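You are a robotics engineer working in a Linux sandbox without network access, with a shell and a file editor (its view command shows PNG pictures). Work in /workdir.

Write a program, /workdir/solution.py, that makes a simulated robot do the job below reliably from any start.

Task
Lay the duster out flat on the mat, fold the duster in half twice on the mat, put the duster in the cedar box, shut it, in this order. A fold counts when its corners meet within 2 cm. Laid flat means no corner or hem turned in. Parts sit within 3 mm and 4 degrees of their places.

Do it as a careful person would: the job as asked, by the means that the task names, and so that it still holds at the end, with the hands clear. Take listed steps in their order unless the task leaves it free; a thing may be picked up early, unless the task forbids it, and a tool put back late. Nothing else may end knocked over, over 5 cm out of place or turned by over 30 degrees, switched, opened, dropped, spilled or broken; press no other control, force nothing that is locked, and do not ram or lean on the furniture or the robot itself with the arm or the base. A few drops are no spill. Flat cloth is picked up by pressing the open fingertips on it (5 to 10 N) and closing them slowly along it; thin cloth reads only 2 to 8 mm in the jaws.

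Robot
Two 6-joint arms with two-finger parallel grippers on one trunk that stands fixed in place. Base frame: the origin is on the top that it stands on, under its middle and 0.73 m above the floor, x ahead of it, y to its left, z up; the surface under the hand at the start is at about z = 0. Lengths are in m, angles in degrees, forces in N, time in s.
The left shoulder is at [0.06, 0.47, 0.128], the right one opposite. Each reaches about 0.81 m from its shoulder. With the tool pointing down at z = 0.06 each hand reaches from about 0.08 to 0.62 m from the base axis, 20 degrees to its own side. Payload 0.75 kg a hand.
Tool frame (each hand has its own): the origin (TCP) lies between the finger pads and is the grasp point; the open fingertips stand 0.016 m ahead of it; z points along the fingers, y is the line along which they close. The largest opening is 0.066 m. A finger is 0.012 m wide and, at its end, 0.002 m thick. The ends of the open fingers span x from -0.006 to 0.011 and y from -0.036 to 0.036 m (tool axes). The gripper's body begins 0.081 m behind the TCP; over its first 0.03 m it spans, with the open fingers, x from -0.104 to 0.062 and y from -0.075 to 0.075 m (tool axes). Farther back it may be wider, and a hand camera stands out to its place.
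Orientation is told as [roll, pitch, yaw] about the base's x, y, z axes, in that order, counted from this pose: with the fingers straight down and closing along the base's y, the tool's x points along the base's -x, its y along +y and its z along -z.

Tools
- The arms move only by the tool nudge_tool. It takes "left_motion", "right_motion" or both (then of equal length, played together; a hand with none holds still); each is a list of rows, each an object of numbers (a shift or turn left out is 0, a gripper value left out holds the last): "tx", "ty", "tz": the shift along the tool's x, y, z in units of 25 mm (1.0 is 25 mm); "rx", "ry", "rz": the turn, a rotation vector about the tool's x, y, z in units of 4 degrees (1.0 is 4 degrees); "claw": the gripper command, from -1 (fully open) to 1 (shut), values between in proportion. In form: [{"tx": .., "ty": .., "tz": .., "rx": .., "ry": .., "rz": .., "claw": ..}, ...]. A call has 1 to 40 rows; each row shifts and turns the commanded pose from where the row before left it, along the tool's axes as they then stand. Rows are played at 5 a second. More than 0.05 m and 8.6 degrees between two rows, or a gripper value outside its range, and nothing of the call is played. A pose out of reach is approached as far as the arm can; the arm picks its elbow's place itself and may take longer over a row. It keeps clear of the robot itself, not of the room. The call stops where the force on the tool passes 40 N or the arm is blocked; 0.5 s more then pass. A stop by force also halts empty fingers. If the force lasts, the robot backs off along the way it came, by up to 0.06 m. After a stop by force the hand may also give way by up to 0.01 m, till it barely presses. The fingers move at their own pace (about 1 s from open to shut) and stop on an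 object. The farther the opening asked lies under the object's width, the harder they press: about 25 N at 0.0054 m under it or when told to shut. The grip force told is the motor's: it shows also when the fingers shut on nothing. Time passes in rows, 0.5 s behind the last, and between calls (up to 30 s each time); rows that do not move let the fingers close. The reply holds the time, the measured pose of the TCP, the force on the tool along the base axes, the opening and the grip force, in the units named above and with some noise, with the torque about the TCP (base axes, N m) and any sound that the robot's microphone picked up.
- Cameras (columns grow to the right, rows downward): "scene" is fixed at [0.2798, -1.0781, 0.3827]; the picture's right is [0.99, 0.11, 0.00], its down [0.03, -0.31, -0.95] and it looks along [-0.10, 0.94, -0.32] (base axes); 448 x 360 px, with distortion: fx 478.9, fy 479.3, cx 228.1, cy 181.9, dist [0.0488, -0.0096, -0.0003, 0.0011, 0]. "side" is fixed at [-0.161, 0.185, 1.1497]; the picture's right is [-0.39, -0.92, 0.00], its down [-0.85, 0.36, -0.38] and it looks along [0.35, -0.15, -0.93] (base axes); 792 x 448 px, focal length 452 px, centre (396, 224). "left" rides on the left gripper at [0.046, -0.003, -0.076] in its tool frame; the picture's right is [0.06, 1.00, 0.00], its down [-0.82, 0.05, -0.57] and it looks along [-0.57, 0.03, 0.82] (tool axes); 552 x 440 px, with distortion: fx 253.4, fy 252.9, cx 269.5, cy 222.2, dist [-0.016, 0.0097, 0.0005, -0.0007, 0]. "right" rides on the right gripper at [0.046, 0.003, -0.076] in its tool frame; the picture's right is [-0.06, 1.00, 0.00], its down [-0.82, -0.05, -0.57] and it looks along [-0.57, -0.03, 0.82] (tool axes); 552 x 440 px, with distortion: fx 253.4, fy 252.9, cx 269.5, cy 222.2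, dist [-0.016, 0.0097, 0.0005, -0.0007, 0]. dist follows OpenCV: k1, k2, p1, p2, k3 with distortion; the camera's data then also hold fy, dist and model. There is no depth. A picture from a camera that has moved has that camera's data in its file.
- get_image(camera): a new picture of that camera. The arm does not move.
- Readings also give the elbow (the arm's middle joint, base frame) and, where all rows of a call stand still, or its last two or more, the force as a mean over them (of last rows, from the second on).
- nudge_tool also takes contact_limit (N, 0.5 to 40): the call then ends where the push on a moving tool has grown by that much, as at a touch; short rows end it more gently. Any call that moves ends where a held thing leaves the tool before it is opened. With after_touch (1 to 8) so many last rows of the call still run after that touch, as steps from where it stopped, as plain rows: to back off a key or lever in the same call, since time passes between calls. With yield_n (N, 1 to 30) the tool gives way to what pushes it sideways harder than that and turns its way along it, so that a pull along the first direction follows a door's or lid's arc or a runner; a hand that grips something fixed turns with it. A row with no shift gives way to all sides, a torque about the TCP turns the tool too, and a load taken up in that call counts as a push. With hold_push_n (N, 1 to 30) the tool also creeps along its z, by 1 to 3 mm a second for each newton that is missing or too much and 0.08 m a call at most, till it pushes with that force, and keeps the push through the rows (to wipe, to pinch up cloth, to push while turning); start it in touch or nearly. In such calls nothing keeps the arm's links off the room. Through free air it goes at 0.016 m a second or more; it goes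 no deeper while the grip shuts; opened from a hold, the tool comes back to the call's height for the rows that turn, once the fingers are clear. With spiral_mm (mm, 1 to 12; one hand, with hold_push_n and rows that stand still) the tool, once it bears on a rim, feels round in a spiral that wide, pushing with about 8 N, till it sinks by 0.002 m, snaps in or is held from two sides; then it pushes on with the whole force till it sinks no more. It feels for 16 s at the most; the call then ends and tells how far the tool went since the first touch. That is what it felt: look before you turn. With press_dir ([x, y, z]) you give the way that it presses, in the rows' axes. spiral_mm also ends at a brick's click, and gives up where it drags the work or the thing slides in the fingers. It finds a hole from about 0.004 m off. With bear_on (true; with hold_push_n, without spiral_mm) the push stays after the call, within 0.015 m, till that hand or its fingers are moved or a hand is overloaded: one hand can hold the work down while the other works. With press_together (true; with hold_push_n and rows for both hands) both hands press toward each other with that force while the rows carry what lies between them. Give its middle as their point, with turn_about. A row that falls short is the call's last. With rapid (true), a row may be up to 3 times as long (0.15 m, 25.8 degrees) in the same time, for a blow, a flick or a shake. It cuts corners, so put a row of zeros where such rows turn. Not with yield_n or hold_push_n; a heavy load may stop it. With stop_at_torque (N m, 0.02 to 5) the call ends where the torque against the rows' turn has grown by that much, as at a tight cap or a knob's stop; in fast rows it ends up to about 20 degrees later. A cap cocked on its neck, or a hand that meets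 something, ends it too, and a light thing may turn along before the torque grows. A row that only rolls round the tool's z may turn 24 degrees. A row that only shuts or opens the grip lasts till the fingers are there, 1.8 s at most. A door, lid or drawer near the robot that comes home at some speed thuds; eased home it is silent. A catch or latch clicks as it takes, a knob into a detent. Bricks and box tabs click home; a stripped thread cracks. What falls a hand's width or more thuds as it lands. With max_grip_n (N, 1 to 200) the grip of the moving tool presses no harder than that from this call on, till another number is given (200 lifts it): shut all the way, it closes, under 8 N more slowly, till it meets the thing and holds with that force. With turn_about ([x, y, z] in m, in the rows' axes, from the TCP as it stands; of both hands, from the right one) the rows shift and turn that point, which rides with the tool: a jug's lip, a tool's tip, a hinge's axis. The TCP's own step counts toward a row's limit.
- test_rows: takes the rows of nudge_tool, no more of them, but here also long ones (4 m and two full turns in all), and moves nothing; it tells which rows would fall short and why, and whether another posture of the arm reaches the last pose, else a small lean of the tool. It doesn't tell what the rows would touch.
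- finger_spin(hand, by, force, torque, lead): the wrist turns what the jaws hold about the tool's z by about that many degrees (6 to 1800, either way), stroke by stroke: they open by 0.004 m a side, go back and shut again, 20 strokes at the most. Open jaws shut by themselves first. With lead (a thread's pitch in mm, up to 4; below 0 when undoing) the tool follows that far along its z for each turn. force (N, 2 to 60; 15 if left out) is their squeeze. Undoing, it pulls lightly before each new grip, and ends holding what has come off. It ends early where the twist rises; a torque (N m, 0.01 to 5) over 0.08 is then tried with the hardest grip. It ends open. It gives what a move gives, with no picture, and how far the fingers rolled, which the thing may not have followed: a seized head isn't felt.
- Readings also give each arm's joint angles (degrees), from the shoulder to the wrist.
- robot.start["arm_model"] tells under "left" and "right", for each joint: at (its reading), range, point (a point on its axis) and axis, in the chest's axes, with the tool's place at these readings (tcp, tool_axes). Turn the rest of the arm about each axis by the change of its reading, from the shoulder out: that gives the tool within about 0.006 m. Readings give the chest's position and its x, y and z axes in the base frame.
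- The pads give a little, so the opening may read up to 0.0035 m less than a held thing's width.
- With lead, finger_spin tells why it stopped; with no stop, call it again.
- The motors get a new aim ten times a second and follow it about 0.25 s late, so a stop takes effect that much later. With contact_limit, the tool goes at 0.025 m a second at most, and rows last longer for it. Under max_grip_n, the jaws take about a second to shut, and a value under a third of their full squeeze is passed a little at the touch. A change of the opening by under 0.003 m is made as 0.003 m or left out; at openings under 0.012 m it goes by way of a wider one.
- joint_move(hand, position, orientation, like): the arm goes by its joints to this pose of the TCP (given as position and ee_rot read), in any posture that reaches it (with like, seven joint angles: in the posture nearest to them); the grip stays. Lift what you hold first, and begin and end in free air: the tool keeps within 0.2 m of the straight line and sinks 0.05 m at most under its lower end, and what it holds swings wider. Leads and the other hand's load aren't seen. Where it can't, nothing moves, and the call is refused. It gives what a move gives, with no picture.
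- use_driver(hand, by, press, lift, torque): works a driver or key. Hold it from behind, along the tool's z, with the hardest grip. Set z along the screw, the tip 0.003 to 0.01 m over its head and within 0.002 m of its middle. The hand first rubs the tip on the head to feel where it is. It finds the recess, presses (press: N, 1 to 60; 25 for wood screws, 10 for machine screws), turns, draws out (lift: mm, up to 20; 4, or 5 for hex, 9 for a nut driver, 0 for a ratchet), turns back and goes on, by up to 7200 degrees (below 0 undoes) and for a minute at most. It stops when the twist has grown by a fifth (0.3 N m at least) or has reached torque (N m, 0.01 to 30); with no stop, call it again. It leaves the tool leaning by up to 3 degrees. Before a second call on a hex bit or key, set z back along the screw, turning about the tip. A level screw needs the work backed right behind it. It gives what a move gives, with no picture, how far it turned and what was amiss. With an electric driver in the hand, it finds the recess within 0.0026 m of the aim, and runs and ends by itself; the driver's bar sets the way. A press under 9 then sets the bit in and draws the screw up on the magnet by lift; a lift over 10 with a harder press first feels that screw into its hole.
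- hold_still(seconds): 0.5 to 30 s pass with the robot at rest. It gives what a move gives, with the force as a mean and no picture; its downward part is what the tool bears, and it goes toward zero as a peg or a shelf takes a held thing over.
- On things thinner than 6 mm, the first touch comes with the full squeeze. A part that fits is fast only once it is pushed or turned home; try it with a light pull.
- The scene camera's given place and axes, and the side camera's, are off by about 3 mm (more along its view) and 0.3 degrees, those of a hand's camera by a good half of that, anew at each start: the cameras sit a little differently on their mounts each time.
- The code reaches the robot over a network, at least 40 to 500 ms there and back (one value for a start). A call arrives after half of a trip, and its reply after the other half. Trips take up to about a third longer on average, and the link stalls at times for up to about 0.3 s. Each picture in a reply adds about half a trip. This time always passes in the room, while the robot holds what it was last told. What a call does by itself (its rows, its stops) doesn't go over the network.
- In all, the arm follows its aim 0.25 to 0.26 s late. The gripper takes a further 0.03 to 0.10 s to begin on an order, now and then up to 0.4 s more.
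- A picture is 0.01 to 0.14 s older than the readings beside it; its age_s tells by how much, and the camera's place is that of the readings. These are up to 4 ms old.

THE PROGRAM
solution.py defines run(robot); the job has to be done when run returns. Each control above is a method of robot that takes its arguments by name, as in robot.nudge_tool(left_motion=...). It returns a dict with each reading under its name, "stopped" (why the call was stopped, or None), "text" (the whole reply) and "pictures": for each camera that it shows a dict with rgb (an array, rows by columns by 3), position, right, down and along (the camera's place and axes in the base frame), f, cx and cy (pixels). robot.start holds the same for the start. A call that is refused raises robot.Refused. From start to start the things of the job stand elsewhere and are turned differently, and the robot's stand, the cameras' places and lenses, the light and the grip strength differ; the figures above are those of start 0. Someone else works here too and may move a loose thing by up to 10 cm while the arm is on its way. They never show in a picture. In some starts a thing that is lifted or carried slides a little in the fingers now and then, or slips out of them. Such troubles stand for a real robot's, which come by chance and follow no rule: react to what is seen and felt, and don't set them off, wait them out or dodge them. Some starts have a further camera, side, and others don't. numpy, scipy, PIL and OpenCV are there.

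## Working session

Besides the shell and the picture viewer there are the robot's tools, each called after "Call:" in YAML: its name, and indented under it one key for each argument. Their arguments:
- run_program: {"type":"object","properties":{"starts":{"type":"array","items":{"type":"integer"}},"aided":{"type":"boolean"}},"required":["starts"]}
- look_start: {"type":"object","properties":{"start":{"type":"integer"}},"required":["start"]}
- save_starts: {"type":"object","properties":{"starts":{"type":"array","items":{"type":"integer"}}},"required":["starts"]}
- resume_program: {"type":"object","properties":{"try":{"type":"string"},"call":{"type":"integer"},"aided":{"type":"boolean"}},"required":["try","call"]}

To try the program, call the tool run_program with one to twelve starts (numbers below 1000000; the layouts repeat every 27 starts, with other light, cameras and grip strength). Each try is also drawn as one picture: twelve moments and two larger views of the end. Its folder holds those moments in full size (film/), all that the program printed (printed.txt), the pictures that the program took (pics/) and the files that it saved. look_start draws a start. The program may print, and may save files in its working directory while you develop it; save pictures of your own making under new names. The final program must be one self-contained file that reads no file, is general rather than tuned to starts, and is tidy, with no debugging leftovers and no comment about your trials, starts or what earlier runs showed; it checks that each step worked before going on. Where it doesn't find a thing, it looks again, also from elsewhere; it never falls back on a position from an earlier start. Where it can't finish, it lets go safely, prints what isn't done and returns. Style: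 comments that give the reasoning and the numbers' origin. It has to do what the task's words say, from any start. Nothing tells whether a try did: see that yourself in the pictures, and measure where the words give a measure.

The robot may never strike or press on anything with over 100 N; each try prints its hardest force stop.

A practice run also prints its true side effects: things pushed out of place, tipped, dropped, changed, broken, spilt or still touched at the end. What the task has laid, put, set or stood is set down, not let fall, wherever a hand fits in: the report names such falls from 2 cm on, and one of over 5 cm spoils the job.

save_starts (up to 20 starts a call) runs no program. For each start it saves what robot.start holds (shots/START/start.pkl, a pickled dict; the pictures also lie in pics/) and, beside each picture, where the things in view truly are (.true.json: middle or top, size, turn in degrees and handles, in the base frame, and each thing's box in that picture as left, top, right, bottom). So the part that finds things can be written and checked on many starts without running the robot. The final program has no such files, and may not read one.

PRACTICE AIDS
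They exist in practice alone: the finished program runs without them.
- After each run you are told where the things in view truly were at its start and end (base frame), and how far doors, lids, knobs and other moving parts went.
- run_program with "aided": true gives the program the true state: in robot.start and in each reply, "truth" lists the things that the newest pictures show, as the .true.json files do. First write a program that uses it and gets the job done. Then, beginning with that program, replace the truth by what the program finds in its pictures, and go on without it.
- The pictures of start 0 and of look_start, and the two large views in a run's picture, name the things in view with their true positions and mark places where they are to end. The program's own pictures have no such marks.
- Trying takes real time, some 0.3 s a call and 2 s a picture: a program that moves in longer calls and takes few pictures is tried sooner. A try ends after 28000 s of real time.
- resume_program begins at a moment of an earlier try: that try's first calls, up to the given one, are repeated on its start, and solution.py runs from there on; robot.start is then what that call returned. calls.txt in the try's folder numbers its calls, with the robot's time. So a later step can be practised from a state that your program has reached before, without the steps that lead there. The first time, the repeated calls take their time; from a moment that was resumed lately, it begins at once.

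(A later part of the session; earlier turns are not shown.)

```bash
cd /workdir; cat src/60_hands*
```

```text
# ---------------------------------------------------------------- handling cloth

PINCH_PUSH = 7.0    # newtons; within the 5 to 10 that flat cloth calls for


class Grip:
    """Where and how a hand pinches; 'slide' is the way it moves to keep one finger on its spot."""

    def __init__(self, spot, R, slide=(0.0, 0.0), floor=0.0):
        self.spot, self.R, self.slide, self.floor = vec(spot), R, vec(slide), floor

    def pose(self, height):
        return tip_pose(vec(self.spot, self.floor + height), self.R)

    def anchored(self):
        """The same grip, rolled by more than the wrist's error, so that the finger that stays is the lower."""
        return Grip(self.spot, rotation(vec(across(self.slide), 0) * np.radians(3)) @ self.R, self.slide, self.floor)

    def shut(self, bite):
        """The same grip once the fingers have closed."""
        return Grip(self.spot + self.slide * (bite - 0.008) / 2, self.R, self.slide, self.floor)

    def touch_height(self):
        """A leaning finger lands on a corner 8 mm from its middle; the cloth is 1 mm thick."""
        return self.floor + 0.001 + 0.008 * np.sqrt(1 - self.R[2, 2] ** 2)


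def grips_at(arm, spot, closing, slide=(0.0, 0.0), floor=0.0, leans=None):
    """The ways to pinch here along this direction, with the easiest first."""
    facing = bearing(spot - arm.shoulder[:2])
    yaws = sorted((bearing(closing) + 90, bearing(closing) - 90), key=lambda yaw: abs(wrap(yaw - facing)))
    for yaw in yaws:
        for lean in leans or (0, 10, -10, 20, -20, 30, -30, 38):
            grip = Grip(spot, attitude(yaw, lean), slide, floor)
            if all(arm.reaches(grip.pose(z)) for z in (0.0, 0.03)):
                yield grip
                break


def hold(arms, rows):
    return {arm: [(None, None)] * rows for arm in arms}


def approach(rig, poses):
    """The stages that bring hands down to {arm: pose} from 7 cm above."""
    above = {arm: arm.toward(tip_of(pose) + 0.07 * UP, pose[:3, :3]) for arm, pose in poses.items()}
    return rig.route(above) + [poses]


def hover(grips):
    return {arm: grip.pose(0.03) for arm, grip in grips.items()}


def come_to(rig, poses, opening):
    stopped = rig.follow(approach(rig, poses), speed=0.24, opening=opening)
    if stopped:
        raise Trouble(f"a hand was stopped on its way: {stopped}")
    rig.settle(poses, within=0.002, tries=1)


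def touch_down(rig, grips, push):
    """Sets the hovering fingertips on their spots with this force.

    The joints' friction shows in the force, so it is counted from what it reads on the way down.
    """
    def sink(shifts, shares):
        rig.play({arm: [(shifted(arm.aim, shift * share), None) for share in shares] + [(None, None)] * 3
                  for arm, shift in shifts.items()})

    sink({arm: UP * (grip.floor + 0.014 - arm.tip[2]) for arm, grip in grips.items()}, (0.4, 0.8, 1.0))
    # A stretched arm may have bounced back at the end, and then reads less than its 3 N or more.
    idle = {arm: max(arm.force[2], 3.0) for arm in grips}
    sink({arm: vec(0.8 * (grip.spot - arm.tip[:2]), grip.touch_height() - 0.001 - arm.tip[2])
          for arm, grip in grips.items()}, (0.6, 1.0))
    for _ in range(9):
        # The arm gives about 1 mm for 3 N; close to its shoulder it is twice as stiff.
        missing = {arm: push - arm.force[2] + idle[arm] for arm in grips}
        longest = {arm: 0.004 if arm.tip[2] > grip.touch_height() + 0.007 else 0.0016 for arm, grip in grips.items()}
        shifts = {arm: -UP * np.clip(lack / 2500, -0.001, longest[arm]) for arm, lack in missing.items()
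                  if not -5 < lack < 1.5}
        if not shifts:
            break
        sink(shifts, (1.0,))


def pinch(rig, grips, bite):
    """Presses the open fingertips on the cloth and closes them slowly; True if all hands hold."""
    come_to(rig, hover(grips), bite)
    touch_down(rig, grips, PINCH_PUSH)
    aims = {arm: arm.aim for arm in grips}
    # The pleat giving way between the fingers can end a call early, so it may take several.
    for _ in range(5):
        now = min(bite, max(arm.width for arm in grips))
        openings = vec(np.linspace(now, 0, 2 + int(now / 0.005))[1:], 0, 0)
        closed = (bite - np.maximum(openings - 0.003, 0.003)) / 2
        if not rig.play({arm: [(shifted(aims[arm], vec(grip.slide, 0) * way), opening)
                               for way, opening in zip(closed, openings)] for arm, grip in grips.items()}):
            break
    return holding(grips)


def beak(direction, tilt, side):
    """Fingers that point this way, tilted from the vertical, with one of them under the other."""
    return rotation(-vec(across(direction), 0) * np.radians(tilt)) @ attitude(bearing(direction) + side)


def skimming(place, R, opening, height):
    """A beak's pose with its lower fingertip at this height over a place."""
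    return tip_pose(vec(place, height) + R[:, 1] * np.sign(R[2, 1]) * opening / 2, R)


def shut_beak(rig, arm):
    """The upper finger comes down on the lower one, which rises just enough to keep off the mat."""
    pose, wide = arm.aim, arm.width
    downward = -pose[:3, 1] * np.sign(pose[2, 1])
    # The cloth giving way between the fingers can end a call early, so it may take several.
    for _ in range(3):
        openings = vec(np.linspace(min(arm.width, wide), 0, 8)[1:], 0, 0)
        if not rig.play({arm: [(shifted(pose, (downward / 2 + 0.1 * UP) * (wide - now)), now) for now in openings]}):
            break
    return holding([arm])


def scoop(rig, arm, start, end):
    """Brings a hovering beak down to one pose, runs its lower finger to the other and shuts it."""
    rig.move({arm: shifted(arm.aim, start[:3, 3] - arm.pose[:3, 3])}, speed=0.04)
    # The aim stays ahead of the hand by what friction holds it back.  It sinks no further, though:
    # a fingertip that bears on the mat digs in and jumps.
    if rig.move({arm: shifted(end, arm.aim[:3, 3] - start[:3, 3])}, speed=0.035):
        return False
    miss = (end[:3, 3] - arm.pose[:3, 3])[:2]
    if 0.004 < norm(miss) < 0.02:
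        rig.move({arm: shifted(arm.aim, vec(0.8 * miss, 0))}, speed=0.035)
    return shut_beak(rig, arm)


def draw_out(rig, arms):
    """Opens the jaws a little and draws the fingers out of the cloth along their own length."""
    rig.play({arm: [(None, max(arm.width, 0.02))] * 4 for arm in arms})
    rig.move({arm: shifted(arm.aim, -0.05 * arm.aim[:3, 2]) for arm in arms}, speed=0.06)


def holding(arms):
    """Empty jaws read 0 and a pleat of one layer about 2 mm."""
    return all(0.0008 < arm.width < 0.02 for arm in arms)


def at_height(arm, height):
    return arm.toward(vec(tip_of(arm.aim)[:2], height), arm.aim[:3, :3])


def rise(rig, arms, height=0.11):
    low = [arm for arm in arms if arm.tip[2] < height - 0.01]
    if low:
        rig.move({arm: at_height(arm, height) for arm in low}, speed=0.15)


def let_go(rig, arms, lowest=lambda place: 0.015, opening=0.04):
    """Sets down what the hands may hold, opens them and lifts them clear.

    Fingers that still press are eased off first: opening, they would dig in.
    """
    over = {arm: arm.tip[2] - lowest(arm.tip[:2]) for arm in arms}
    off = [arm for arm in arms if arm.tip[2] < 0.007 or (holding([arm]) and over[arm] > 0.015)]
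    if off:
        rig.move({arm: at_height(arm, lowest(arm.tip[:2])) for arm in off})
    shut = [arm for arm in arms if arm.width < opening - 0.005]
    if shut:
        rig.jaws(shut, opening, rows=4)
    rise(rig, arms)


def smooth_and_let_go(rig, grips, bite):
    """Opens the fingers while they press lightly, which irons the pleat out again."""
    rig.move({arm: shifted(arm.aim, UP * (Grip((0, 0), arm.pose[:3, :3]).touch_height() + 0.001 - arm.tip[2]))
              for arm in grips}, speed=0.04)
    openings = vec(0, 0, np.linspace(0.006, bite, int(bite / 0.007)), bite)
    rig.play({arm: [(shifted(arm.aim, vec(-grip.slide, abs(arm.aim[2, 1])) * opening / 2), opening)
                    for opening in openings]
              for arm, grip in grips.items()}, hold_push_n=3.5)
    rise(rig, grips)


def carried(grips, middle, height, turn=0.0, ahead=None):
    """The hands' poses with their pinches moved as one to this middle, and turned about it.

    The hands keep their lean, unless 'ahead' tells how far the fingers are to point forward.  Side
    by side, they then need 0.18 m between their pinches, and splay by what is missing of that.
    """
    before, poses = np.mean([grip.spot for grip in grips.values()], axis=0), {}
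    for arm, grip in grips.items():
        out, R = spin("z", turn)[:2, :2] @ (grip.spot - before), spin("z", turn) @ grip.R
        if ahead is not None:
            yaw, splay = bearing(out * (out @ R[:2, 1])) - 90, max(0.0, 0.09 - norm(out)) / 0.07
            R = rotation(vec(across(unit(out)), 0) * splay) @ attitude(yaw, ahead * heading(yaw)[0])
        poses[arm] = arm.toward(vec(middle + out, height), R)
    return poses


class Lay:
    """A plan: pinch, lift until the cloth hangs free, then lower it along a line so that it trails."""

    def __init__(self, grips, bite, hang, start, end, turn, ahead=None, drop=0.0):
        self.grips, self.bite, self.start, self.end = grips, bite, start, end
        grips = {arm: grip.shut(bite) for arm, grip in grips.items()}
        self.shut = {arm: grip.pose(0.005) for arm, grip in grips.items()}
        self.order = [self.grips]
        if len(grips) == 2 and hands_gap(*self.shut.values()) < HANDS_APART:
            # Where the hands would meet, the right one pinches first and leans out of the way.
            left, right = grips
            away = rotation(vec(across(unit(grips[right].spot - grips[left].spot)), 0) * np.radians(30))
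            grips[right] = Grip(grips[right].spot, away @ grips[right].R, grips[right].slide)
            self.shut[right] = grips[right].pose(0.012)
            self.order = [{arm: self.grips[arm]} for arm in (right, left)]
        self.turned = {arm: Grip(grip.spot, grip.R, spin("z", turn)[:2, :2] @ grip.slide)
                       for arm, grip in grips.items()}
        here = np.mean([grip.spot for grip in grips.values()], axis=0)
        top = hang + 0.025
        clear = min(top, 0.16)
        self.up = [carried(grips, here, 0.06), carried(grips, here, clear)]
        self.up += [carried(grips, here + (start - here) * share, clear + (top - clear) * min(1, 2 * share),
                            turn * share, None if ahead is None or share < 0.5 else 0)
                    for share in (0.2, 0.4, 0.6, 0.8, 1.0)]
        # The way is longer than the drop.  What is to spare drags the hem just after it has
        # touched, so that it points backward before the rest comes down on it.
        top -= drop
        spare = max(0.0, norm(end - start) - top)
        heights = vec(top, top - 0.03, np.linspace(top - 0.06, 0.035, 4), 0.012)
        ways = top - heights + spare * vec(0, 0.2 + 0.2 * (drop > 0), 0.7, 0.8, 0.9, 1.0, 1.0)
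        self.down = [carried(grips, start + (end - start) * share, height, turn, ahead and ahead * share ** 2)
                     for share, height in zip(ways / ways[-1], heights)]

    def stages(self, rig):
        stages = []
        for grips in self.order:
            stages += approach(rig, hover(grips)) + [{arm: grip.pose(-0.003) for arm, grip in grips.items()},
                                                     {arm: self.shut[arm] for arm in grips}]
        return stages + self.up + self.down

    def take(self, rig):
        *first, last = self.order
        for grips in first:
            if not pinch(rig, grips, self.bite) or rig.move({arm: self.shut[arm] for arm in grips}):
                return False
        return pinch(rig, last, self.bite) and holding(self.grips)

    def carry(self, rig, speed=0.12):
        """True if the cloth stayed in all hands until it lay."""
        if rig.follow(self.up, speed=min(speed, 0.16)) or not holding(self.grips):
            return False
        if speed < 0.24:
            rig.play(hold(self.grips, 3))       # the swing dies down
            return not rig.follow(self.down, speed=speed) and holding(self.grips)
        # A stretched arm hangs up to 2 cm low, and a hem that still lay on the mat would be rolled under.
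        rig.play({arm: [(shifted(arm.aim, UP * (pose[2, 3] - arm.pose[2, 3]) * share), None) for share in (0.5, 1, 1)]
                  for arm, pose in self.up[-1].items()})
        return not (rig.follow(self.down[1:-1], speed=speed, rapid=True) or rig.follow(self.down[-1:], speed=0.1))


class Wipe:
    """A plan: drag shut fingertips over the cloth; strokes are {arm: (grip, shift)}."""

    def __init__(self, strokes):
        self.grips = {arm: grip for arm, (grip, _) in strokes.items()}
        self.shifts = {arm: vec(shift, 0) for arm, (_, shift) in strokes.items()}

    def stages(self, rig):
        return approach(rig, hover(self.grips)) + [
            {arm: shifted(grip.pose(0.005), share * self.shifts[arm]) for arm, grip in self.grips.items()}
            for share in (0, 1)]

    def carry(self, rig):
        come_to(rig, hover(self.grips), 0.0)
        touch_down(rig, self.grips, 3.5)
        shares = vec(0, np.linspace(0, 1, int(max(map(norm, self.shifts.values())) / 0.006) + 2))
        rig.play({arm: [(shifted(arm.aim, shift * share), None) for share in shares]
                  for arm, shift in self.shifts.items()}, hold_push_n=3.5)
        rise(rig, self.grips)


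class Iron:
    """A plan: shut fingertips land inside a curled corner and open toward it.

    The inner one holds the cloth where it lies.  The outer one turns the corner out and presses it flat.
    """

    def __init__(self, arm, grip, opening):
        self.grips, self.opening = {arm: grip}, opening
        self.end = {arm: shifted(grip.pose(0.005), vec(-grip.slide, 0) * opening / 2)}

    def stages(self, rig):
        return approach(rig, hover(self.grips)) + [self.end]

    def carry(self, rig):
        come_to(rig, hover(self.grips), 0.0)
        touch_down(rig, self.grips, 3.5)
        smooth_and_let_go(rig, self.grips, self.opening)


def clears(stages, wooden):
    """Whether the hands keep over the height of the box wherever it may stand."""
    hand = np.vstack([HAND, [(0, y, TIP_AHEAD) for y in (-0.02, 0.02)]])
    points = np.vstack([placed(hand, pose) for stage in stages for pose in stage.values()])
    return not np.any(wooden(points[:, :2]) & (points[:, 2] < BOX_RIM + 0.006))


def first_feasible(rig, makers, wooden=None):
    """The first plan that the arms can carry out; each maker builds one or raises Trouble."""
    for make in makers:
        try:
            plan = make()
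            stages = plan.stages(rig)
        except Trouble:
            continue
        if (wooden is None or clears(stages, wooden)) and rig.allows(stages):
            return plan
    return None
```

```bash
cd /workdir; cat src/90_job*
```

```text
# ---------------------------------------------------------------- the job

MOST_LAYS = 60          # in all; a duster that behaves needs four or five
MOST_ROUNDS = 5         # of laying out, folding and stowing


class Job:
    STEPS = ("lay the duster out flat", "fold it once", "fold it again", "put it in the box", "shut the box")

    def __init__(self, robot):
        self.rig = Rig(robot)
        self.scout = Scout(self.rig)
        self.chance = np.random.default_rng(0)
        self.done = 0                       # how many of the steps hold
        self.lays = 0
        self.last_seen = self.box = None
        self.hem_laid = 0.0                 # the bearing of the hem that was laid last
        self.ironed = []                   # where corners have been ironed since the last lay

    @property
    def place(self):
        """The flat duster's middle: as near as the mast allows, and wholly on the mat."""
        return self.scout.on_mat(0.06, -0.015)

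    def lowest(self, place):
        return LID_ON_BOX + 0.016 if self.scout.wooden(place) else 0.015

    def let_go(self):
        let_go(self.rig, self.rig.arms, self.lowest)

    def look(self, radius=0.19, height=0.003):
        outline = self.scout.duster(self.last_seen, radius, height)
        self.last_seen = outline.middle
        return outline

    def find_box(self):
        self.box = self.scout.find("box", box_in, [] if self.box is None else [self.box[0]])

    def within_box(self, places):
        """How far these places lie inside the box's walls."""
        middle, yaw = self.box
        return BOX_INNER / 2 - np.abs((places - middle) @ spin("z", yaw)[:2, :2]).max(-1)

    def shift_onto_mat(self, quad):
        """The shift that puts all corners 6 mm inside the mat's edge; zero if they are on it."""
        corners, room = self.scout.from_mat(quad.corners), MAT_SIZE / 2
        if np.abs(corners).max() < room - 0.002:
            return vec(0, 0)
        shift = np.minimum(room - 0.008 - corners.max(0), 0) + np.maximum(0.008 - room - corners.min(0), 0)
        return self.scout.calibration.mat[:2, :2] @ shift

    # ------------------------------------------------------------ laying out

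    def fetches(self, outline):
        """Plans that bring the cloth back to the mat from the box or from its board."""
        self.find_box()
        places, depth = outline.chart.places[outline.mask], outline.depth[outline.mask]
        # The open fingers need 35 mm to the walls, on either side of them.
        free = np.abs(self.within_box(places) + 0.004) > 0.04
        spot = places[np.argmax(np.minimum(depth, 0.03) + 0.03 * free)]
        floor = BOX_FLOOR if self.scout.wooden(spot) else 0.0
        for turn in (0, 90):
            yield from one_handed(self.rig.left, spot, heading(self.box[1] + turn), self.place, floor)

    def ways_to_spread(self, outline, history):
        """The next moves, best first, as (kind, plans).

        Hung by a corner, the heap shows the corner across from it.  Hung by those two, it shows a
        whole hem.  Hung by a hem, it opens; each further hem takes out what the last one left.
        """
        rig, lays = self.rig, [None] + [kind for kind in history if kind not in ("missed", "slide", "iron")]
        last, place = lays[-1], self.place + vec(0, self.chance.uniform(-0.005, 0.005))
        stuck = lays[-3:] == ["hem"] * 3 and outline.openness < 0.8
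        deep = last == "hem" and outline.openness < 0.62
        # A corner that neither ironing nor a further lay has opened is curled under the cloth.
        flip = [kind for kind, _ in itertools.groupby(history) if kind != "missed"][-3:] == ["iron", "hem", "iron"]
        if (last in ("ends", "hem") or outline.openness > 0.7) and not stuck:
            hems = []
            for doubt, first, end in outline.hems():
                way = bearing(outline.rim[end] - outline.rim[first])
                if last == "ends":
                    # That lay leaves a triangle: its far side is a bend, its left side a single hem.
                    doubt += 9 * (abs(wrap(way - 90)) < 20) - 3 * (abs(wrap(way + 135)) < 30)
                elif last in ("hem", "flip") and outline.openness < 0.95:
                    # The hem that was just laid keeps what its pinches have caught.
                    doubt += 1.5 * (abs(wrap(way - self.hem_laid)) < 45)
                # A lay toward the robot is the longer one, and drags the cloth smooth.  A flip leaves
                # the held hem turned in, so it goes outward for such a lay to follow.
                for outward, facing, cost in ((flip, -90, 0), (not flip, 90, 2)):
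                    if doubt < 4.5 and abs(wrap(way - facing)) < MOST_TURN:
                        hems.append((doubt + cost, first, end, outward))
            for doubt, first, end, outward in sorted(hems):
                # With the best hem out of reach, the cloth goes where both hands reach all of it.
                goal = place + (doubt > min(hems)[0] + 0.7 and not outward) * vec(0.05, 0.065)
                yield "flip" if flip else "hem", lays_by_a_hem(rig, outline, goal, first, end, outward, flip, deep)
        # Pinched across its weave, cloth may shear instead of rising, so a miss is not repeated as it was.
        skew = 35 * (history[-1:] == ["missed"])
        if last == "corner" or (last != "ends" and outline.openness > 0.45):
            yield "ends", lays_by_both_ends(rig, outline, place, skew)
        yield "corner", lays_by_a_corner(rig, outline, place, skew)

    def ways_to_finish(self, quad, history):
        """The moves for a cloth that lies open, but with ripples, a curled corner or over the mat's edge."""
        if quad.is_rippled() and history[-3:] != ["slide"] * 3:
            # Once it slides, it springs back into shape; if it lies in its place, it is slid away and back.
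            shift = self.shift_onto_mat(quad)
            yield "slide", slides(self.rig, quad, shift if norm(shift) > 0.02 * (not quad.is_flat()) else vec(0.03, 0))
        for index in np.argsort(-quad.blunt):
            corner = quad.corners[index]
            if quad.is_open() and quad.blunt[index] > 0.008 and all(norm(corner - done) > 0.05 for done in self.ironed):
                self.ironed.append(corner)
                yield "iron", irons(self.rig, quad, index)

    def next_move(self, quad, history):
        outline = quad.outline
        self.scout.rest()
        if self.scout.wooden(outline.chart.places[outline.mask]).mean() < 0.5:
            moves = itertools.chain(self.ways_to_finish(quad, history), self.ways_to_spread(outline, history))
            if history[-2:] == ["missed"] * 2:
                moves = [("corner", lays_from_anywhere(self.rig, outline, self.place, self.chance))]
            for kind, makers in moves:
                plan = first_feasible(self.rig, makers, self.scout.wooden)
                if plan:
                    return kind, plan
        plan = first_feasible(self.rig, self.fetches(outline))
        if plan is None:
            raise Trouble("no hand can take hold of the duster where it lies")
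        return "fetch", plan

    def make_move(self, kind, plan):
        """Tells what became of the move: its kind, 'missed' or 'lost'."""
        if kind in ("slide", "iron"):
            plan.carry(self.rig)
            return kind
        if not plan.take(self.rig):
            return "missed"
        self.last_seen, self.ironed = self.place, []
        # A hem is laid briskly, so that the far corners keep trailing.
        if not plan.carry(self.rig, 0.4 if kind in ("hem", "flip") else 0.22):
            return "lost"
        if kind in ("hem", "flip"):
            self.hem_laid = 90 * np.sign(plan.end[0] - plan.start[0])
            smooth_and_let_go(self.rig, plan.turned, plan.bite)
        return kind

    def lay_out(self):
        history = []
        while True:
            quad = Quad(self.look())
            if quad.is_flat() and not self.shift_onto_mat(quad).any():
                quad = self.scout.inspect(quad)
                if quad.is_flat() and not self.shift_onto_mat(quad).any():
                    return quad
            if self.lays == MOST_LAYS:
                raise Trouble("the duster will not lie flat")
            self.lays += 1
            move = self.next_move(quad, history)
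            try:
                history.append(self.make_move(*move))
            except Trouble:
                history.append("missed")
            self.let_go()

    # ------------------------------------------------------------ folding and stowing

    def attempt(self, plan):
        """True if the hands got hold of the cloth and kept it to the end."""
        try:
            return plan.take(self.rig) and plan.carry(self.rig)
        except Trouble:
            return False

    def fold(self, quad, folds, before, after):
        """Folds a cloth that measures 'before' into one that measures 'after'."""
        for _ in range(3):
            self.scout.rest()
            plan = first_feasible(self.rig, folds(self.rig, quad, self.place), self.scout.wooden)
            if plan is None:
                raise Trouble("the hands cannot fold the duster where it lies")
            if self.attempt(plan):
                self.last_seen = self.place + vec(-0.03 * (after == PACKET), 0.035)
            self.let_go()
            quad = Quad(self.look(0.17, 0.005))
            if quad.is_folded(*after) and norm(self.shift_onto_mat(quad)) < 0.02:
                return quad
            if not quad.is_folded(*before):
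                break
        raise Trouble("the fold's corners do not meet")

    def stow(self, packet):
        for _ in range(3):
            self.find_box()
            self.scout.rest()
            plan = first_feasible(self.rig, stows(self.rig, packet, self.box))
            if plan is None:
                raise Trouble("the hands cannot take the folded duster where it lies")
            if self.attempt(plan):
                return self.check_stowed()
            self.let_go()
            packet = Quad(self.look(0.12, 0.005))
            if not packet.is_folded(*PACKET) or self.scout.wooden(packet.middle):
                break
        raise Trouble("the folded duster was not carried to the box")

    def check_stowed(self):
        self.find_box()
        self.last_seen = self.box[0]
        outline = Outline(self.box[0], BOX_FLOOR + 0.006, self.scout.wooden)
        outline.add(self.rig.left.view)
        if outline.mask is None or self.within_box(outline.close().rim).min() < -0.004:
            raise Trouble("the duster is not wholly in the box")
        if not Quad(outline).is_folded(*PACKET, arched=True):
            raise Trouble("the duster came unfolded in the box")

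    def fold_into_box(self):
        """A step that fails has spoiled the ones before it, so they are done again."""
        for rounds_left in reversed(range(MOST_ROUNDS)):
            try:
                self.done = 0
                quad = self.lay_out()
                self.done = 1
                quad = self.fold(quad, first_folds, SQUARE, STRIP)
                self.done = 2
                quad = self.fold(quad, second_folds, STRIP, PACKET)
                self.done = 3
                self.stow(quad)
                self.done = 4
                return
            except Trouble as trouble:
                if not rounds_left or self.lays == MOST_LAYS:
                    raise
                print(f"Starting over: {trouble}.")
                self.let_go()

    # ------------------------------------------------------------ shutting

    def lid_seen(self, view):
        """The lid's middle, its yaw, and the height of its upper face: on the board or on the box."""
        for height in (LID_ON_BOARD, LID_ON_BOX):
            found = lid_in(view, height)
            if found and abs(found[2]) < 0.02:
                return found[0], found[1], height + found[2]
        return None

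    def shut(self):
        guesses = []
        for _ in range(6):
            middle, yaw, height = self.scout.find("lid", self.lid_seen, guesses)
            on_box = height > (LID_ON_BOARD + LID_ON_BOX) / 2
            # A lid whose plug has not entered stands 3 mm or more too high.
            if on_box and height < LID_ON_BOX + 0.002 and norm(middle - self.box[0]) < 0.006:
                self.done = 5
                return
            level = max(height, LID_ON_BOX) if on_box else LID_ON_BOARD
            plan = first_feasible(self.rig, (lambda: Shut(self.rig.left, (middle, yaw), level, self.box, hand_yaw)
                                             for hand_yaw in (-45, -70, -20, 0, -90)))
            if plan is None:
                raise Trouble("the hand cannot take the lid where it lies")
            plan.carry(self.rig)
            guesses = [self.box[0], middle]
        raise Trouble("the lid does not go home")

    def withdraw(self):
        self.let_go()
        self.scout.rest()


def run(robot):
    job = Job(robot)
    try:
        job.scout.calibrate()
        job.fold_into_box()
        job.shut()
        print("Done: the duster is folded twice and lies in the shut box.")
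    except Trouble as trouble:
        print(f"Gave up: {trouble}.  Not done: {'; '.join(Job.STEPS[job.done:])}.")
    try:
        job.withdraw()
    except Trouble as trouble:
        print(f"The hands could not be drawn back: {trouble}.")
```

```bash
cd /workdir; cat src/50_cloth.py src/70_flat.py
```

```text
# ---------------------------------------------------------------- seeing the duster

SIDE = 0.27     # the duster's edge
# Its outline along x and y: flat, folded once and folded twice.
SQUARE, STRIP, PACKET = (SIDE, SIDE), (SIDE, SIDE / 2), (SIDE / 2, SIDE / 2)
ORANGE = 0.55   # what hues() gives halfway across its edge


def behind_fingers(points, camera, tool):
    """Which of these points the open fingers hide from their own hand's camera."""
    eye = (inverse(tool) @ camera)[:3, 3]
    rays = (points - camera[:3, 3]) @ tool[:3, :3]
    share = (np.sign(rays[..., 1]) * FULL_OPENING / 2 - eye[1]) / (rays[..., 1] + 1e-9)
    x, back = eye[0] + share * rays[..., 0], TIP_AHEAD - eye[2] - share * rays[..., 2]
    # A finger's inner face is a triangle that widens toward the palm; 4 mm are added all round.
    return (back > -0.004) & (x < 0.013 + 0.32 * back) & ((x > -0.005 - 0.2 * back) | (back > 0.06))


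def sight_quality(points, view, camera, tool):
    """How steeply a hand's camera looks down on these points; 0 where it does not see them."""
    pixels = view.project(points, camera)
    inside = np.all((pixels > 3) & (pixels < np.array(view.rgb.shape[1::-1]) - 4), axis=-1)
    steep = (camera[2, 3] - points[..., 2]) / np.linalg.norm(points - camera[:3, 3], axis=-1)
    return np.where(inside & (steep > 0.6) & ~behind_fingers(points, camera, tool), steep, 0)


def hues(view):
    """Two images: how orange each pixel is, and whether it is too vivid to be cedar.

    With the mat taken as grey, the log of red over blue is 1.4 on the duster, and still 1.1 where
    its red is overexposed.  Green over blue tells it from the wood, but for the box's dim walls.
    """
    red, green, blue = np.moveaxis((view.rgb + 3) / view.arm.grey, 2, 0)
    bright = (red - blue > 0.8) | (view.rgb[..., 0] > 245)
    return np.log(red / blue), (np.log(green / blue) > 0.58) & bright


class Outline:
    """The duster as seen from above, put together from several pictures."""

    CELL = 0.002

    def __init__(self, middle, height, wooden):
        self.chart, self.height = Chart(middle, 1.0, self.CELL), height
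        self.points = np.dstack([self.chart.places, np.full(self.chart.places.shape[:2], height)])
        self.wooden = wooden(self.chart.places)
        self.quality = np.zeros(self.wooden.shape)
        self.orange = np.zeros(self.wooden.shape, bool)
        self.mask = None

    def add(self, view):
        """Takes over the cells that this picture shows more steeply than those before it."""
        quality = sight_quality(self.points, view, view.pose, view.tool)
        orange, vivid = (self.chart.draw(view, image, self.height) for image in hues(view))
        orange = np.where(self.wooden, vivid > 0.5, orange > ORANGE)
        self.orange = np.where(quality > self.quality, orange, self.orange)
        self.quality = np.maximum(quality, self.quality)
        cloth = grow(shrink(self.orange, 1), 1)
        # Parts that a finger cuts apart in the picture still belong together.
        labels, count = ndimage.label(cloth | (grow(cloth, 20) & (self.quality == 0)))
        sizes = np.bincount(labels[cloth], minlength=count + 1)
        big_enough = sizes.max() * self.CELL ** 2 > 0.03 * SIDE ** 2
        self.mask = ndimage.binary_fill_holes(cloth & (labels == sizes.argmax())) if big_enough else None

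    def unseen(self):
        """Points that may be cloth and have not been in a picture."""
        blank = (self.quality == 0) & ~self.mask
        return self.points[blank & grow(blank & grow(self.mask, 2), 20)]

    def close(self):
        """Traces the rim in steps of 2 mm, anticlockwise."""
        contours = cv2.findContours(self.mask.astype(np.uint8), cv2.RETR_EXTERNAL, cv2.CHAIN_APPROX_NONE)[0]
        rim = self.chart.places[tuple(max(contours, key=len)[:, 0, ::-1].T)]
        rim = ndimage.gaussian_filter1d(rim, 0.8, axis=0, mode="wrap")
        if cv2.contourArea(rim.astype(np.float32), oriented=True) < 0:
            rim = rim[::-1]
        rim = np.vstack([rim, rim[:1]])
        way = np.r_[0, np.cumsum(np.linalg.norm(np.diff(rim, axis=0), axis=1))]
        steps = np.arange(0, way[-1], self.CELL)
        self.rim = np.stack([np.interp(steps, way, rim[:, axis]) for axis in (0, 1)], 1)
        self.middle = self.chart.places[self.mask].mean(0)
        self.openness = self.mask.sum() * self.CELL ** 2 / SIDE ** 2
        self.depth = ndimage.distance_transform_edt(self.mask) * self.CELL
        return self

    def inside(self, places):
        """How far these places lie inside the rim."""
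        return self.chart.at(self.depth, np.asarray(places, float))

    def angles(self, length):
        """The inner angle at each point of the rim, between chords of this length."""
        ahead, behind = (np.roll(self.rim, by * round(length / self.CELL), 0) - self.rim for by in (-1, 1))
        return np.degrees(np.angle((behind @ [1, 1j]) / (ahead @ [1, 1j]))) % 360

    def corners(self):
        """The indices of the rim's outward corners."""
        angles = (self.angles(0.012) + self.angles(0.026)) / 2
        sharpest = angles == ndimage.minimum_filter1d(angles, 17, mode="wrap")
        return np.flatnonzero(sharpest & (angles < 150))

    def stretch_of_rim(self, first, last):
        return self.rim[(first + np.arange((last - first) % len(self.rim) + 1)) % len(self.rim)]

    def hems(self):
        """Straight runs of the rim that may be whole hems, as (doubt, first index, last index)."""
        corners, found = self.corners(), []
        # A clean corner is square both close up and farther in; a pleated one is a narrow tail.
        skew = (np.abs(self.angles(0.026) - 90) + np.abs(self.angles(0.06) - 90)) / 2
        for first in corners:
            for last in corners:
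                run = self.stretch_of_rim(first, last)
                length = norm(run[-1] - run[0])
                if not 0.6 * SIDE < length < 1.08 * SIDE or len(run) * self.CELL > 1.15 * length:
                    continue
                bow = np.abs((run - run[0]) @ across(unit(run[-1] - run[0]))).max()
                # A run that goes round a further corner may pass from one layer's hem to another's.
                passed = np.count_nonzero((corners - first - 1) % len(self.rim) < len(run) - 2)
                doubt = abs(length - SIDE) / 0.025 + bow / 0.015 + skew[[first, last]].sum() / 45 + 2.5 * passed
                found.append((float(doubt), first, last))
        return sorted(found)


class Quad:
    """Four straight sides fitted to an outline; its corners run anticlockwise from the near right."""

    def __init__(self, outline):
        self.outline, rim = outline, outline.rim
        corners = cv2.boxPoints(cv2.minAreaRect((rim * 1000).astype(np.float32))).astype(float) / 1000
        corners = np.array(sorted(corners, key=lambda corner: bearing(corner - corners.mean(0))))
        for reach in (0.02, 0.012, 0.006, 0.004):
            normals, offsets = [], []
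            for start, end in zip(corners, np.roll(corners, -1, 0)):
                inward = across(unit(end - start))
                share, off = (rim - start) @ (end - start) / norm(end - start) ** 2, (rim - start) @ inward
                near = (np.abs(share - 0.5) < 0.42) & (np.abs(off) < reach)
                slope, offset = np.polyfit(share[near], off[near], 1) if near.sum() > 15 else (0, 0)
                normals.append(across(unit(end - start + slope * inward)))
                offsets.append(normals[-1] @ (start + offset * inward))
            corners = np.array([np.linalg.lstsq([normals[i - 1], normals[i]], [offsets[i - 1], offsets[i]],
                                                rcond=None)[0] for i in range(4)])
        self.corners, self.middle = corners, corners.mean(0)
        self.sides = np.linalg.norm(np.roll(corners, -1, 0) - corners, axis=1)
        self.diagonals = np.linalg.norm(corners[2:] - corners[:2], axis=1)
        # How far the cloth falls short of each corner, and how far its rim strays from the sides.
        self.blunt = np.linalg.norm(rim[:, None] - corners, axis=2).min(0)
        self.stray = np.abs((rim @ np.array(normals).T - offsets).min(1)).max()

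    def at(self, ahead, left):
        """The point at these shares (0 to 1) of the way from the near side and from the right one."""
        return vec((1 - ahead) * (1 - left), ahead * (1 - left), ahead * left, (1 - ahead) * left) @ self.corners

    def is_open(self):
        """Whether the cloth lies at its full size, whatever its corners do."""
        return self.sides.min() > SIDE - 0.016 and self.blunt.max() < 0.05

    def is_rippled(self):
        """Whether all corners are out, so that only ripples can keep the cloth from its shape."""
        return self.sides.min() > SIDE - 0.025 and self.blunt.max() < 0.0095 and self.stray < 0.011

    def is_flat(self):
        """A corner or hem that is turned in costs 13 mm or more: the cloth bends no tighter."""
        return (self.sides.min() > SIDE - 0.01 and self.diagonals.min() > np.sqrt(2) * SIDE - 0.016
                and self.blunt.max() < 0.009 and self.stray < 0.009)

    def is_folded(self, length, width, arched=False):
        """Whether all layers lie on one oblong; corners 2 cm apart would add 1 cm or more to it.

        An arch in the cloth shortens its sides and bends their outline.
        """
        excess = self.sides - [length, width, length, width]
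        short, blunt, stray = (0.035, 0.018, 0.015) if arched else (0.014, 0.014, 0.012)
        return -short < excess.min() and excess.max() < 0.012 and self.blunt.max() < blunt and self.stray < stray
# ---------------------------------------------------------------- plans for laying the duster out

# Where two pinches lie close together, the hands get past each other by leaning in opposite ways.
LEAN_PAIRS = ((None, None), ((25,), (-25,)), ((25,), (25,)), ((-25,), (25,)), ((35,), (35,)), ((35,), (-25,)))
MOST_TURN = 115     # of a cloth that hangs from both hands; beyond it the arms would cross


def corner_spot(outline, index, inset, aside=0.0):
    """A spot this far inside a corner of the rim, and the direction that leads in."""
    corner = outline.rim[index]
    near = outline.chart.places[outline.mask]
    inward = unit(near[np.linalg.norm(near - corner, axis=1) < 0.07].mean(0) - corner)
    return corner + inset * inward + aside * across(inward), inward


def one_handed(arm, spot, inward, place, floor=0.0):
    """Plans that hang the cloth from one pinch and draw it across the mat from left to right."""
    start, end = place + vec(0.06, 0.2), place + vec(0.05, -0.08 if side_of(arm) > 0 else -0.21)
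    for turn in (wrap(90 - bearing(inward)), 0.0):
        for grip in grips_at(arm, spot, across(inward), floor=floor):
            yield lambda: Lay({arm: grip}, 0.05, 0.35, start, end, turn)


def lays_by_a_corner(rig, outline, place, skew):
    """One hand hangs the cloth by a corner: the corner across from it then trails."""
    angles = outline.angles(0.07)
    corners = sorted(outline.corners(), key=lambda i: angles[i] + 300 * norm(outline.rim[i] - place))
    for spot, inward in [corner_spot(outline, i, 0.042) for i in corners] + [(outline.middle, vec(0, -1))]:
        for arm in sorted(rig.arms, key=lambda arm: norm(spot - arm.shoulder[:2])):
            yield from one_handed(arm, spot, heading(bearing(inward) + skew), place)


def lays_from_anywhere(rig, outline, place, chance):
    """Where the corners give no hold, any spot well inside the rim will stir the heap."""
    spots = outline.chart.places[outline.depth > min(0.03, 0.8 * outline.depth.max())]
    for spot in chance.choice(spots, 6):
        for arm in sorted(rig.arms, key=lambda arm: norm(spot - arm.shoulder[:2])):
            yield from one_handed(arm, spot, heading(chance.uniform(0, 180)), place)


def two_handed(rig, ends, place, hang, bite, outward=True, trailing=None):
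    """Plans for two pinches given as (spot, closing, slide), laid away from the robot or toward it.

    The cloth is to end on the side of the pinches that 'trailing' points to now, or on either.
    """
    options = [(wrap(90 - bearing(left[0] - right[0])), left, right) for left, right in (ends, ends[::-1])]
    for turn, left, right in sorted(options, key=lambda option: abs(option[0])):
        if abs(turn) > MOST_TURN or (trailing is not None and (heading(bearing(trailing) + turn)[0] < 0) != outward):
            continue
        # Toward the robot the lay ends close to the mast, so the hands lean away from it.
        for short, leans in itertools.product((0.0, 0.015, 0.03), LEAN_PAIRS):
            start, end = (place + vec(x, 0) for x in ((-0.08 + short, 0.2 - short) if outward
                                                      else (0.24, 0.005 - SIDE / 2 + short)))
            ahead = None if trailing is None else 0 if outward else -18
            for grips in itertools.product(*(grips_at(arm, *spot, leans=lean)
                                             for arm, spot, lean in zip(rig.arms, (left, right), leans))):
                yield lambda: Lay(dict(zip(rig.arms, grips)), bite, hang, start, end, turn, ahead)


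def lays_by_a_hem(rig, outline, place, first, last, outward, flip, deep):
    """Both hands take a hem by its ends and close along it; with 'flip' they lay it the other side up.

    Right at the edge a pinch takes all layers.  A deep one, farther in, takes the uppermost alone.
    """
    run = outline.stretch_of_rim(first, last)
    along = unit(run[-1] - run[0])
    bite, insets, ends = 0.036 if deep else 0.044, (0.026, 0.02) if deep else (0.012, 0.016), []
    for points, way in ((run, along), (run[::-1], -along)):
        # Both fingertips have to land on the cloth, also where the corner is pointed.
        for steps, inset in itertools.product(range(20 if deep else 14, 32), insets):
            skew = wrap(bearing(points[steps + 11] - points[steps - 11]) - bearing(way))
            closing = heading(bearing(way) + np.clip(skew, -10, 10))
            spot = points[steps] + inset * across(along)
            if outline.inside([spot + closing * bite / 2, spot - closing * bite / 2]).min() > 0.0055:
                break
        ends.append((spot, closing, way * (not deep)))
    return two_handed(rig, ends, place, 0.245, bite, outward, across(-along if flip else along))


def lays_by_both_ends(rig, outline, place, skew):
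    """Both hands take the points farthest apart, which leaves the two other corners hanging.

    One pinch sits beside the line between them, so that those corners do not cover each other.
    """
    gaps = np.linalg.norm(outline.rim[:, None] - outline.rim, axis=2)
    tips = sorted(np.unravel_index(gaps.argmax(), gaps.shape), key=lambda i: outline.angles(0.05)[i])
    along = unit(outline.rim[tips[1]] - outline.rim[tips[0]])
    narrow = corner_spot(outline, tips[0], 0.04)[0]
    for aside in (0.028, -0.028, 0.018, -0.018, 0.0):
        broad = corner_spot(outline, tips[1], 0.035 + abs(aside), aside)[0]
        if outline.inside([broad + across(along) * side for side in (0.022, -0.022)]).min() > 0.004:
            break
    ends = [(spot, heading(bearing(along) + 90 + skew), (0, 0)) for spot in (narrow, broad)]
    return two_handed(rig, ends, place, 0.225, 0.05)


def wipes(rig, strokes):
    """Plans for two strokes given as (spot, shift); if it can, the left hand takes the one nearer to it."""
    def ways(arm, spot, shift, closing):
        farthest = max((spot, spot + shift), key=lambda place: norm(place - arm.shoulder[:2]))
        return [(arm, (Grip(spot, grip.R), shift)) for grip in grips_at(arm, farthest, closing)]

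    pair = sorted(strokes, key=lambda stroke: norm(stroke[0] - rig.left.shoulder[:2]))
    for order, closing in itertools.product((pair, pair[::-1]), (vec(0, 1), vec(1, 1), vec(1, -1), vec(1, 0))):
        for both in itertools.product(*(ways(arm, *stroke, closing) for arm, stroke in zip(rig.arms, order))):
            yield lambda: Wipe(dict(both))


def slides(rig, quad, shift):
    """Both hands draw the open cloth along by the side that leads, which also smooths it."""
    lead = np.argmax((quad.corners + np.roll(quad.corners, -1, 0)) @ shift)
    first, last = quad.corners[lead], quad.corners[(lead + 1) % 4]
    along = unit(last - first)
    shift = shift + 0.007 * unit(shift)     # the soft joints give that much before the cloth moves
    # They part by what ripples have taken from that side's length.
    apart = along * max(0.0, SIDE - norm(last - first)) / 2
    return wipes(rig, [(first + 0.04 * along + 0.035 * across(along), shift - apart),
                       (last - 0.04 * along + 0.035 * across(along), shift + apart)])


def irons(rig, quad, index):
    """A corner that has curled over onto the cloth stays so when the cloth hangs: it is ironed outward."""
    corner = quad.corners[index]
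    inward = unit(quad.middle - corner)
    way = 0.014 + 2 * quad.blunt[index]     # the curl's tip lies twice as far in as its bend
    for arm in sorted(rig.arms, key=lambda arm: norm(corner - arm.shoulder[:2])):
        for leans in (None, (20,), (-20,)):
            for grip in grips_at(arm, corner + way * inward, inward, inward, leans=leans):
                yield lambda: Iron(arm, grip.anchored(), min(way + 0.008, FULL_OPENING))
```

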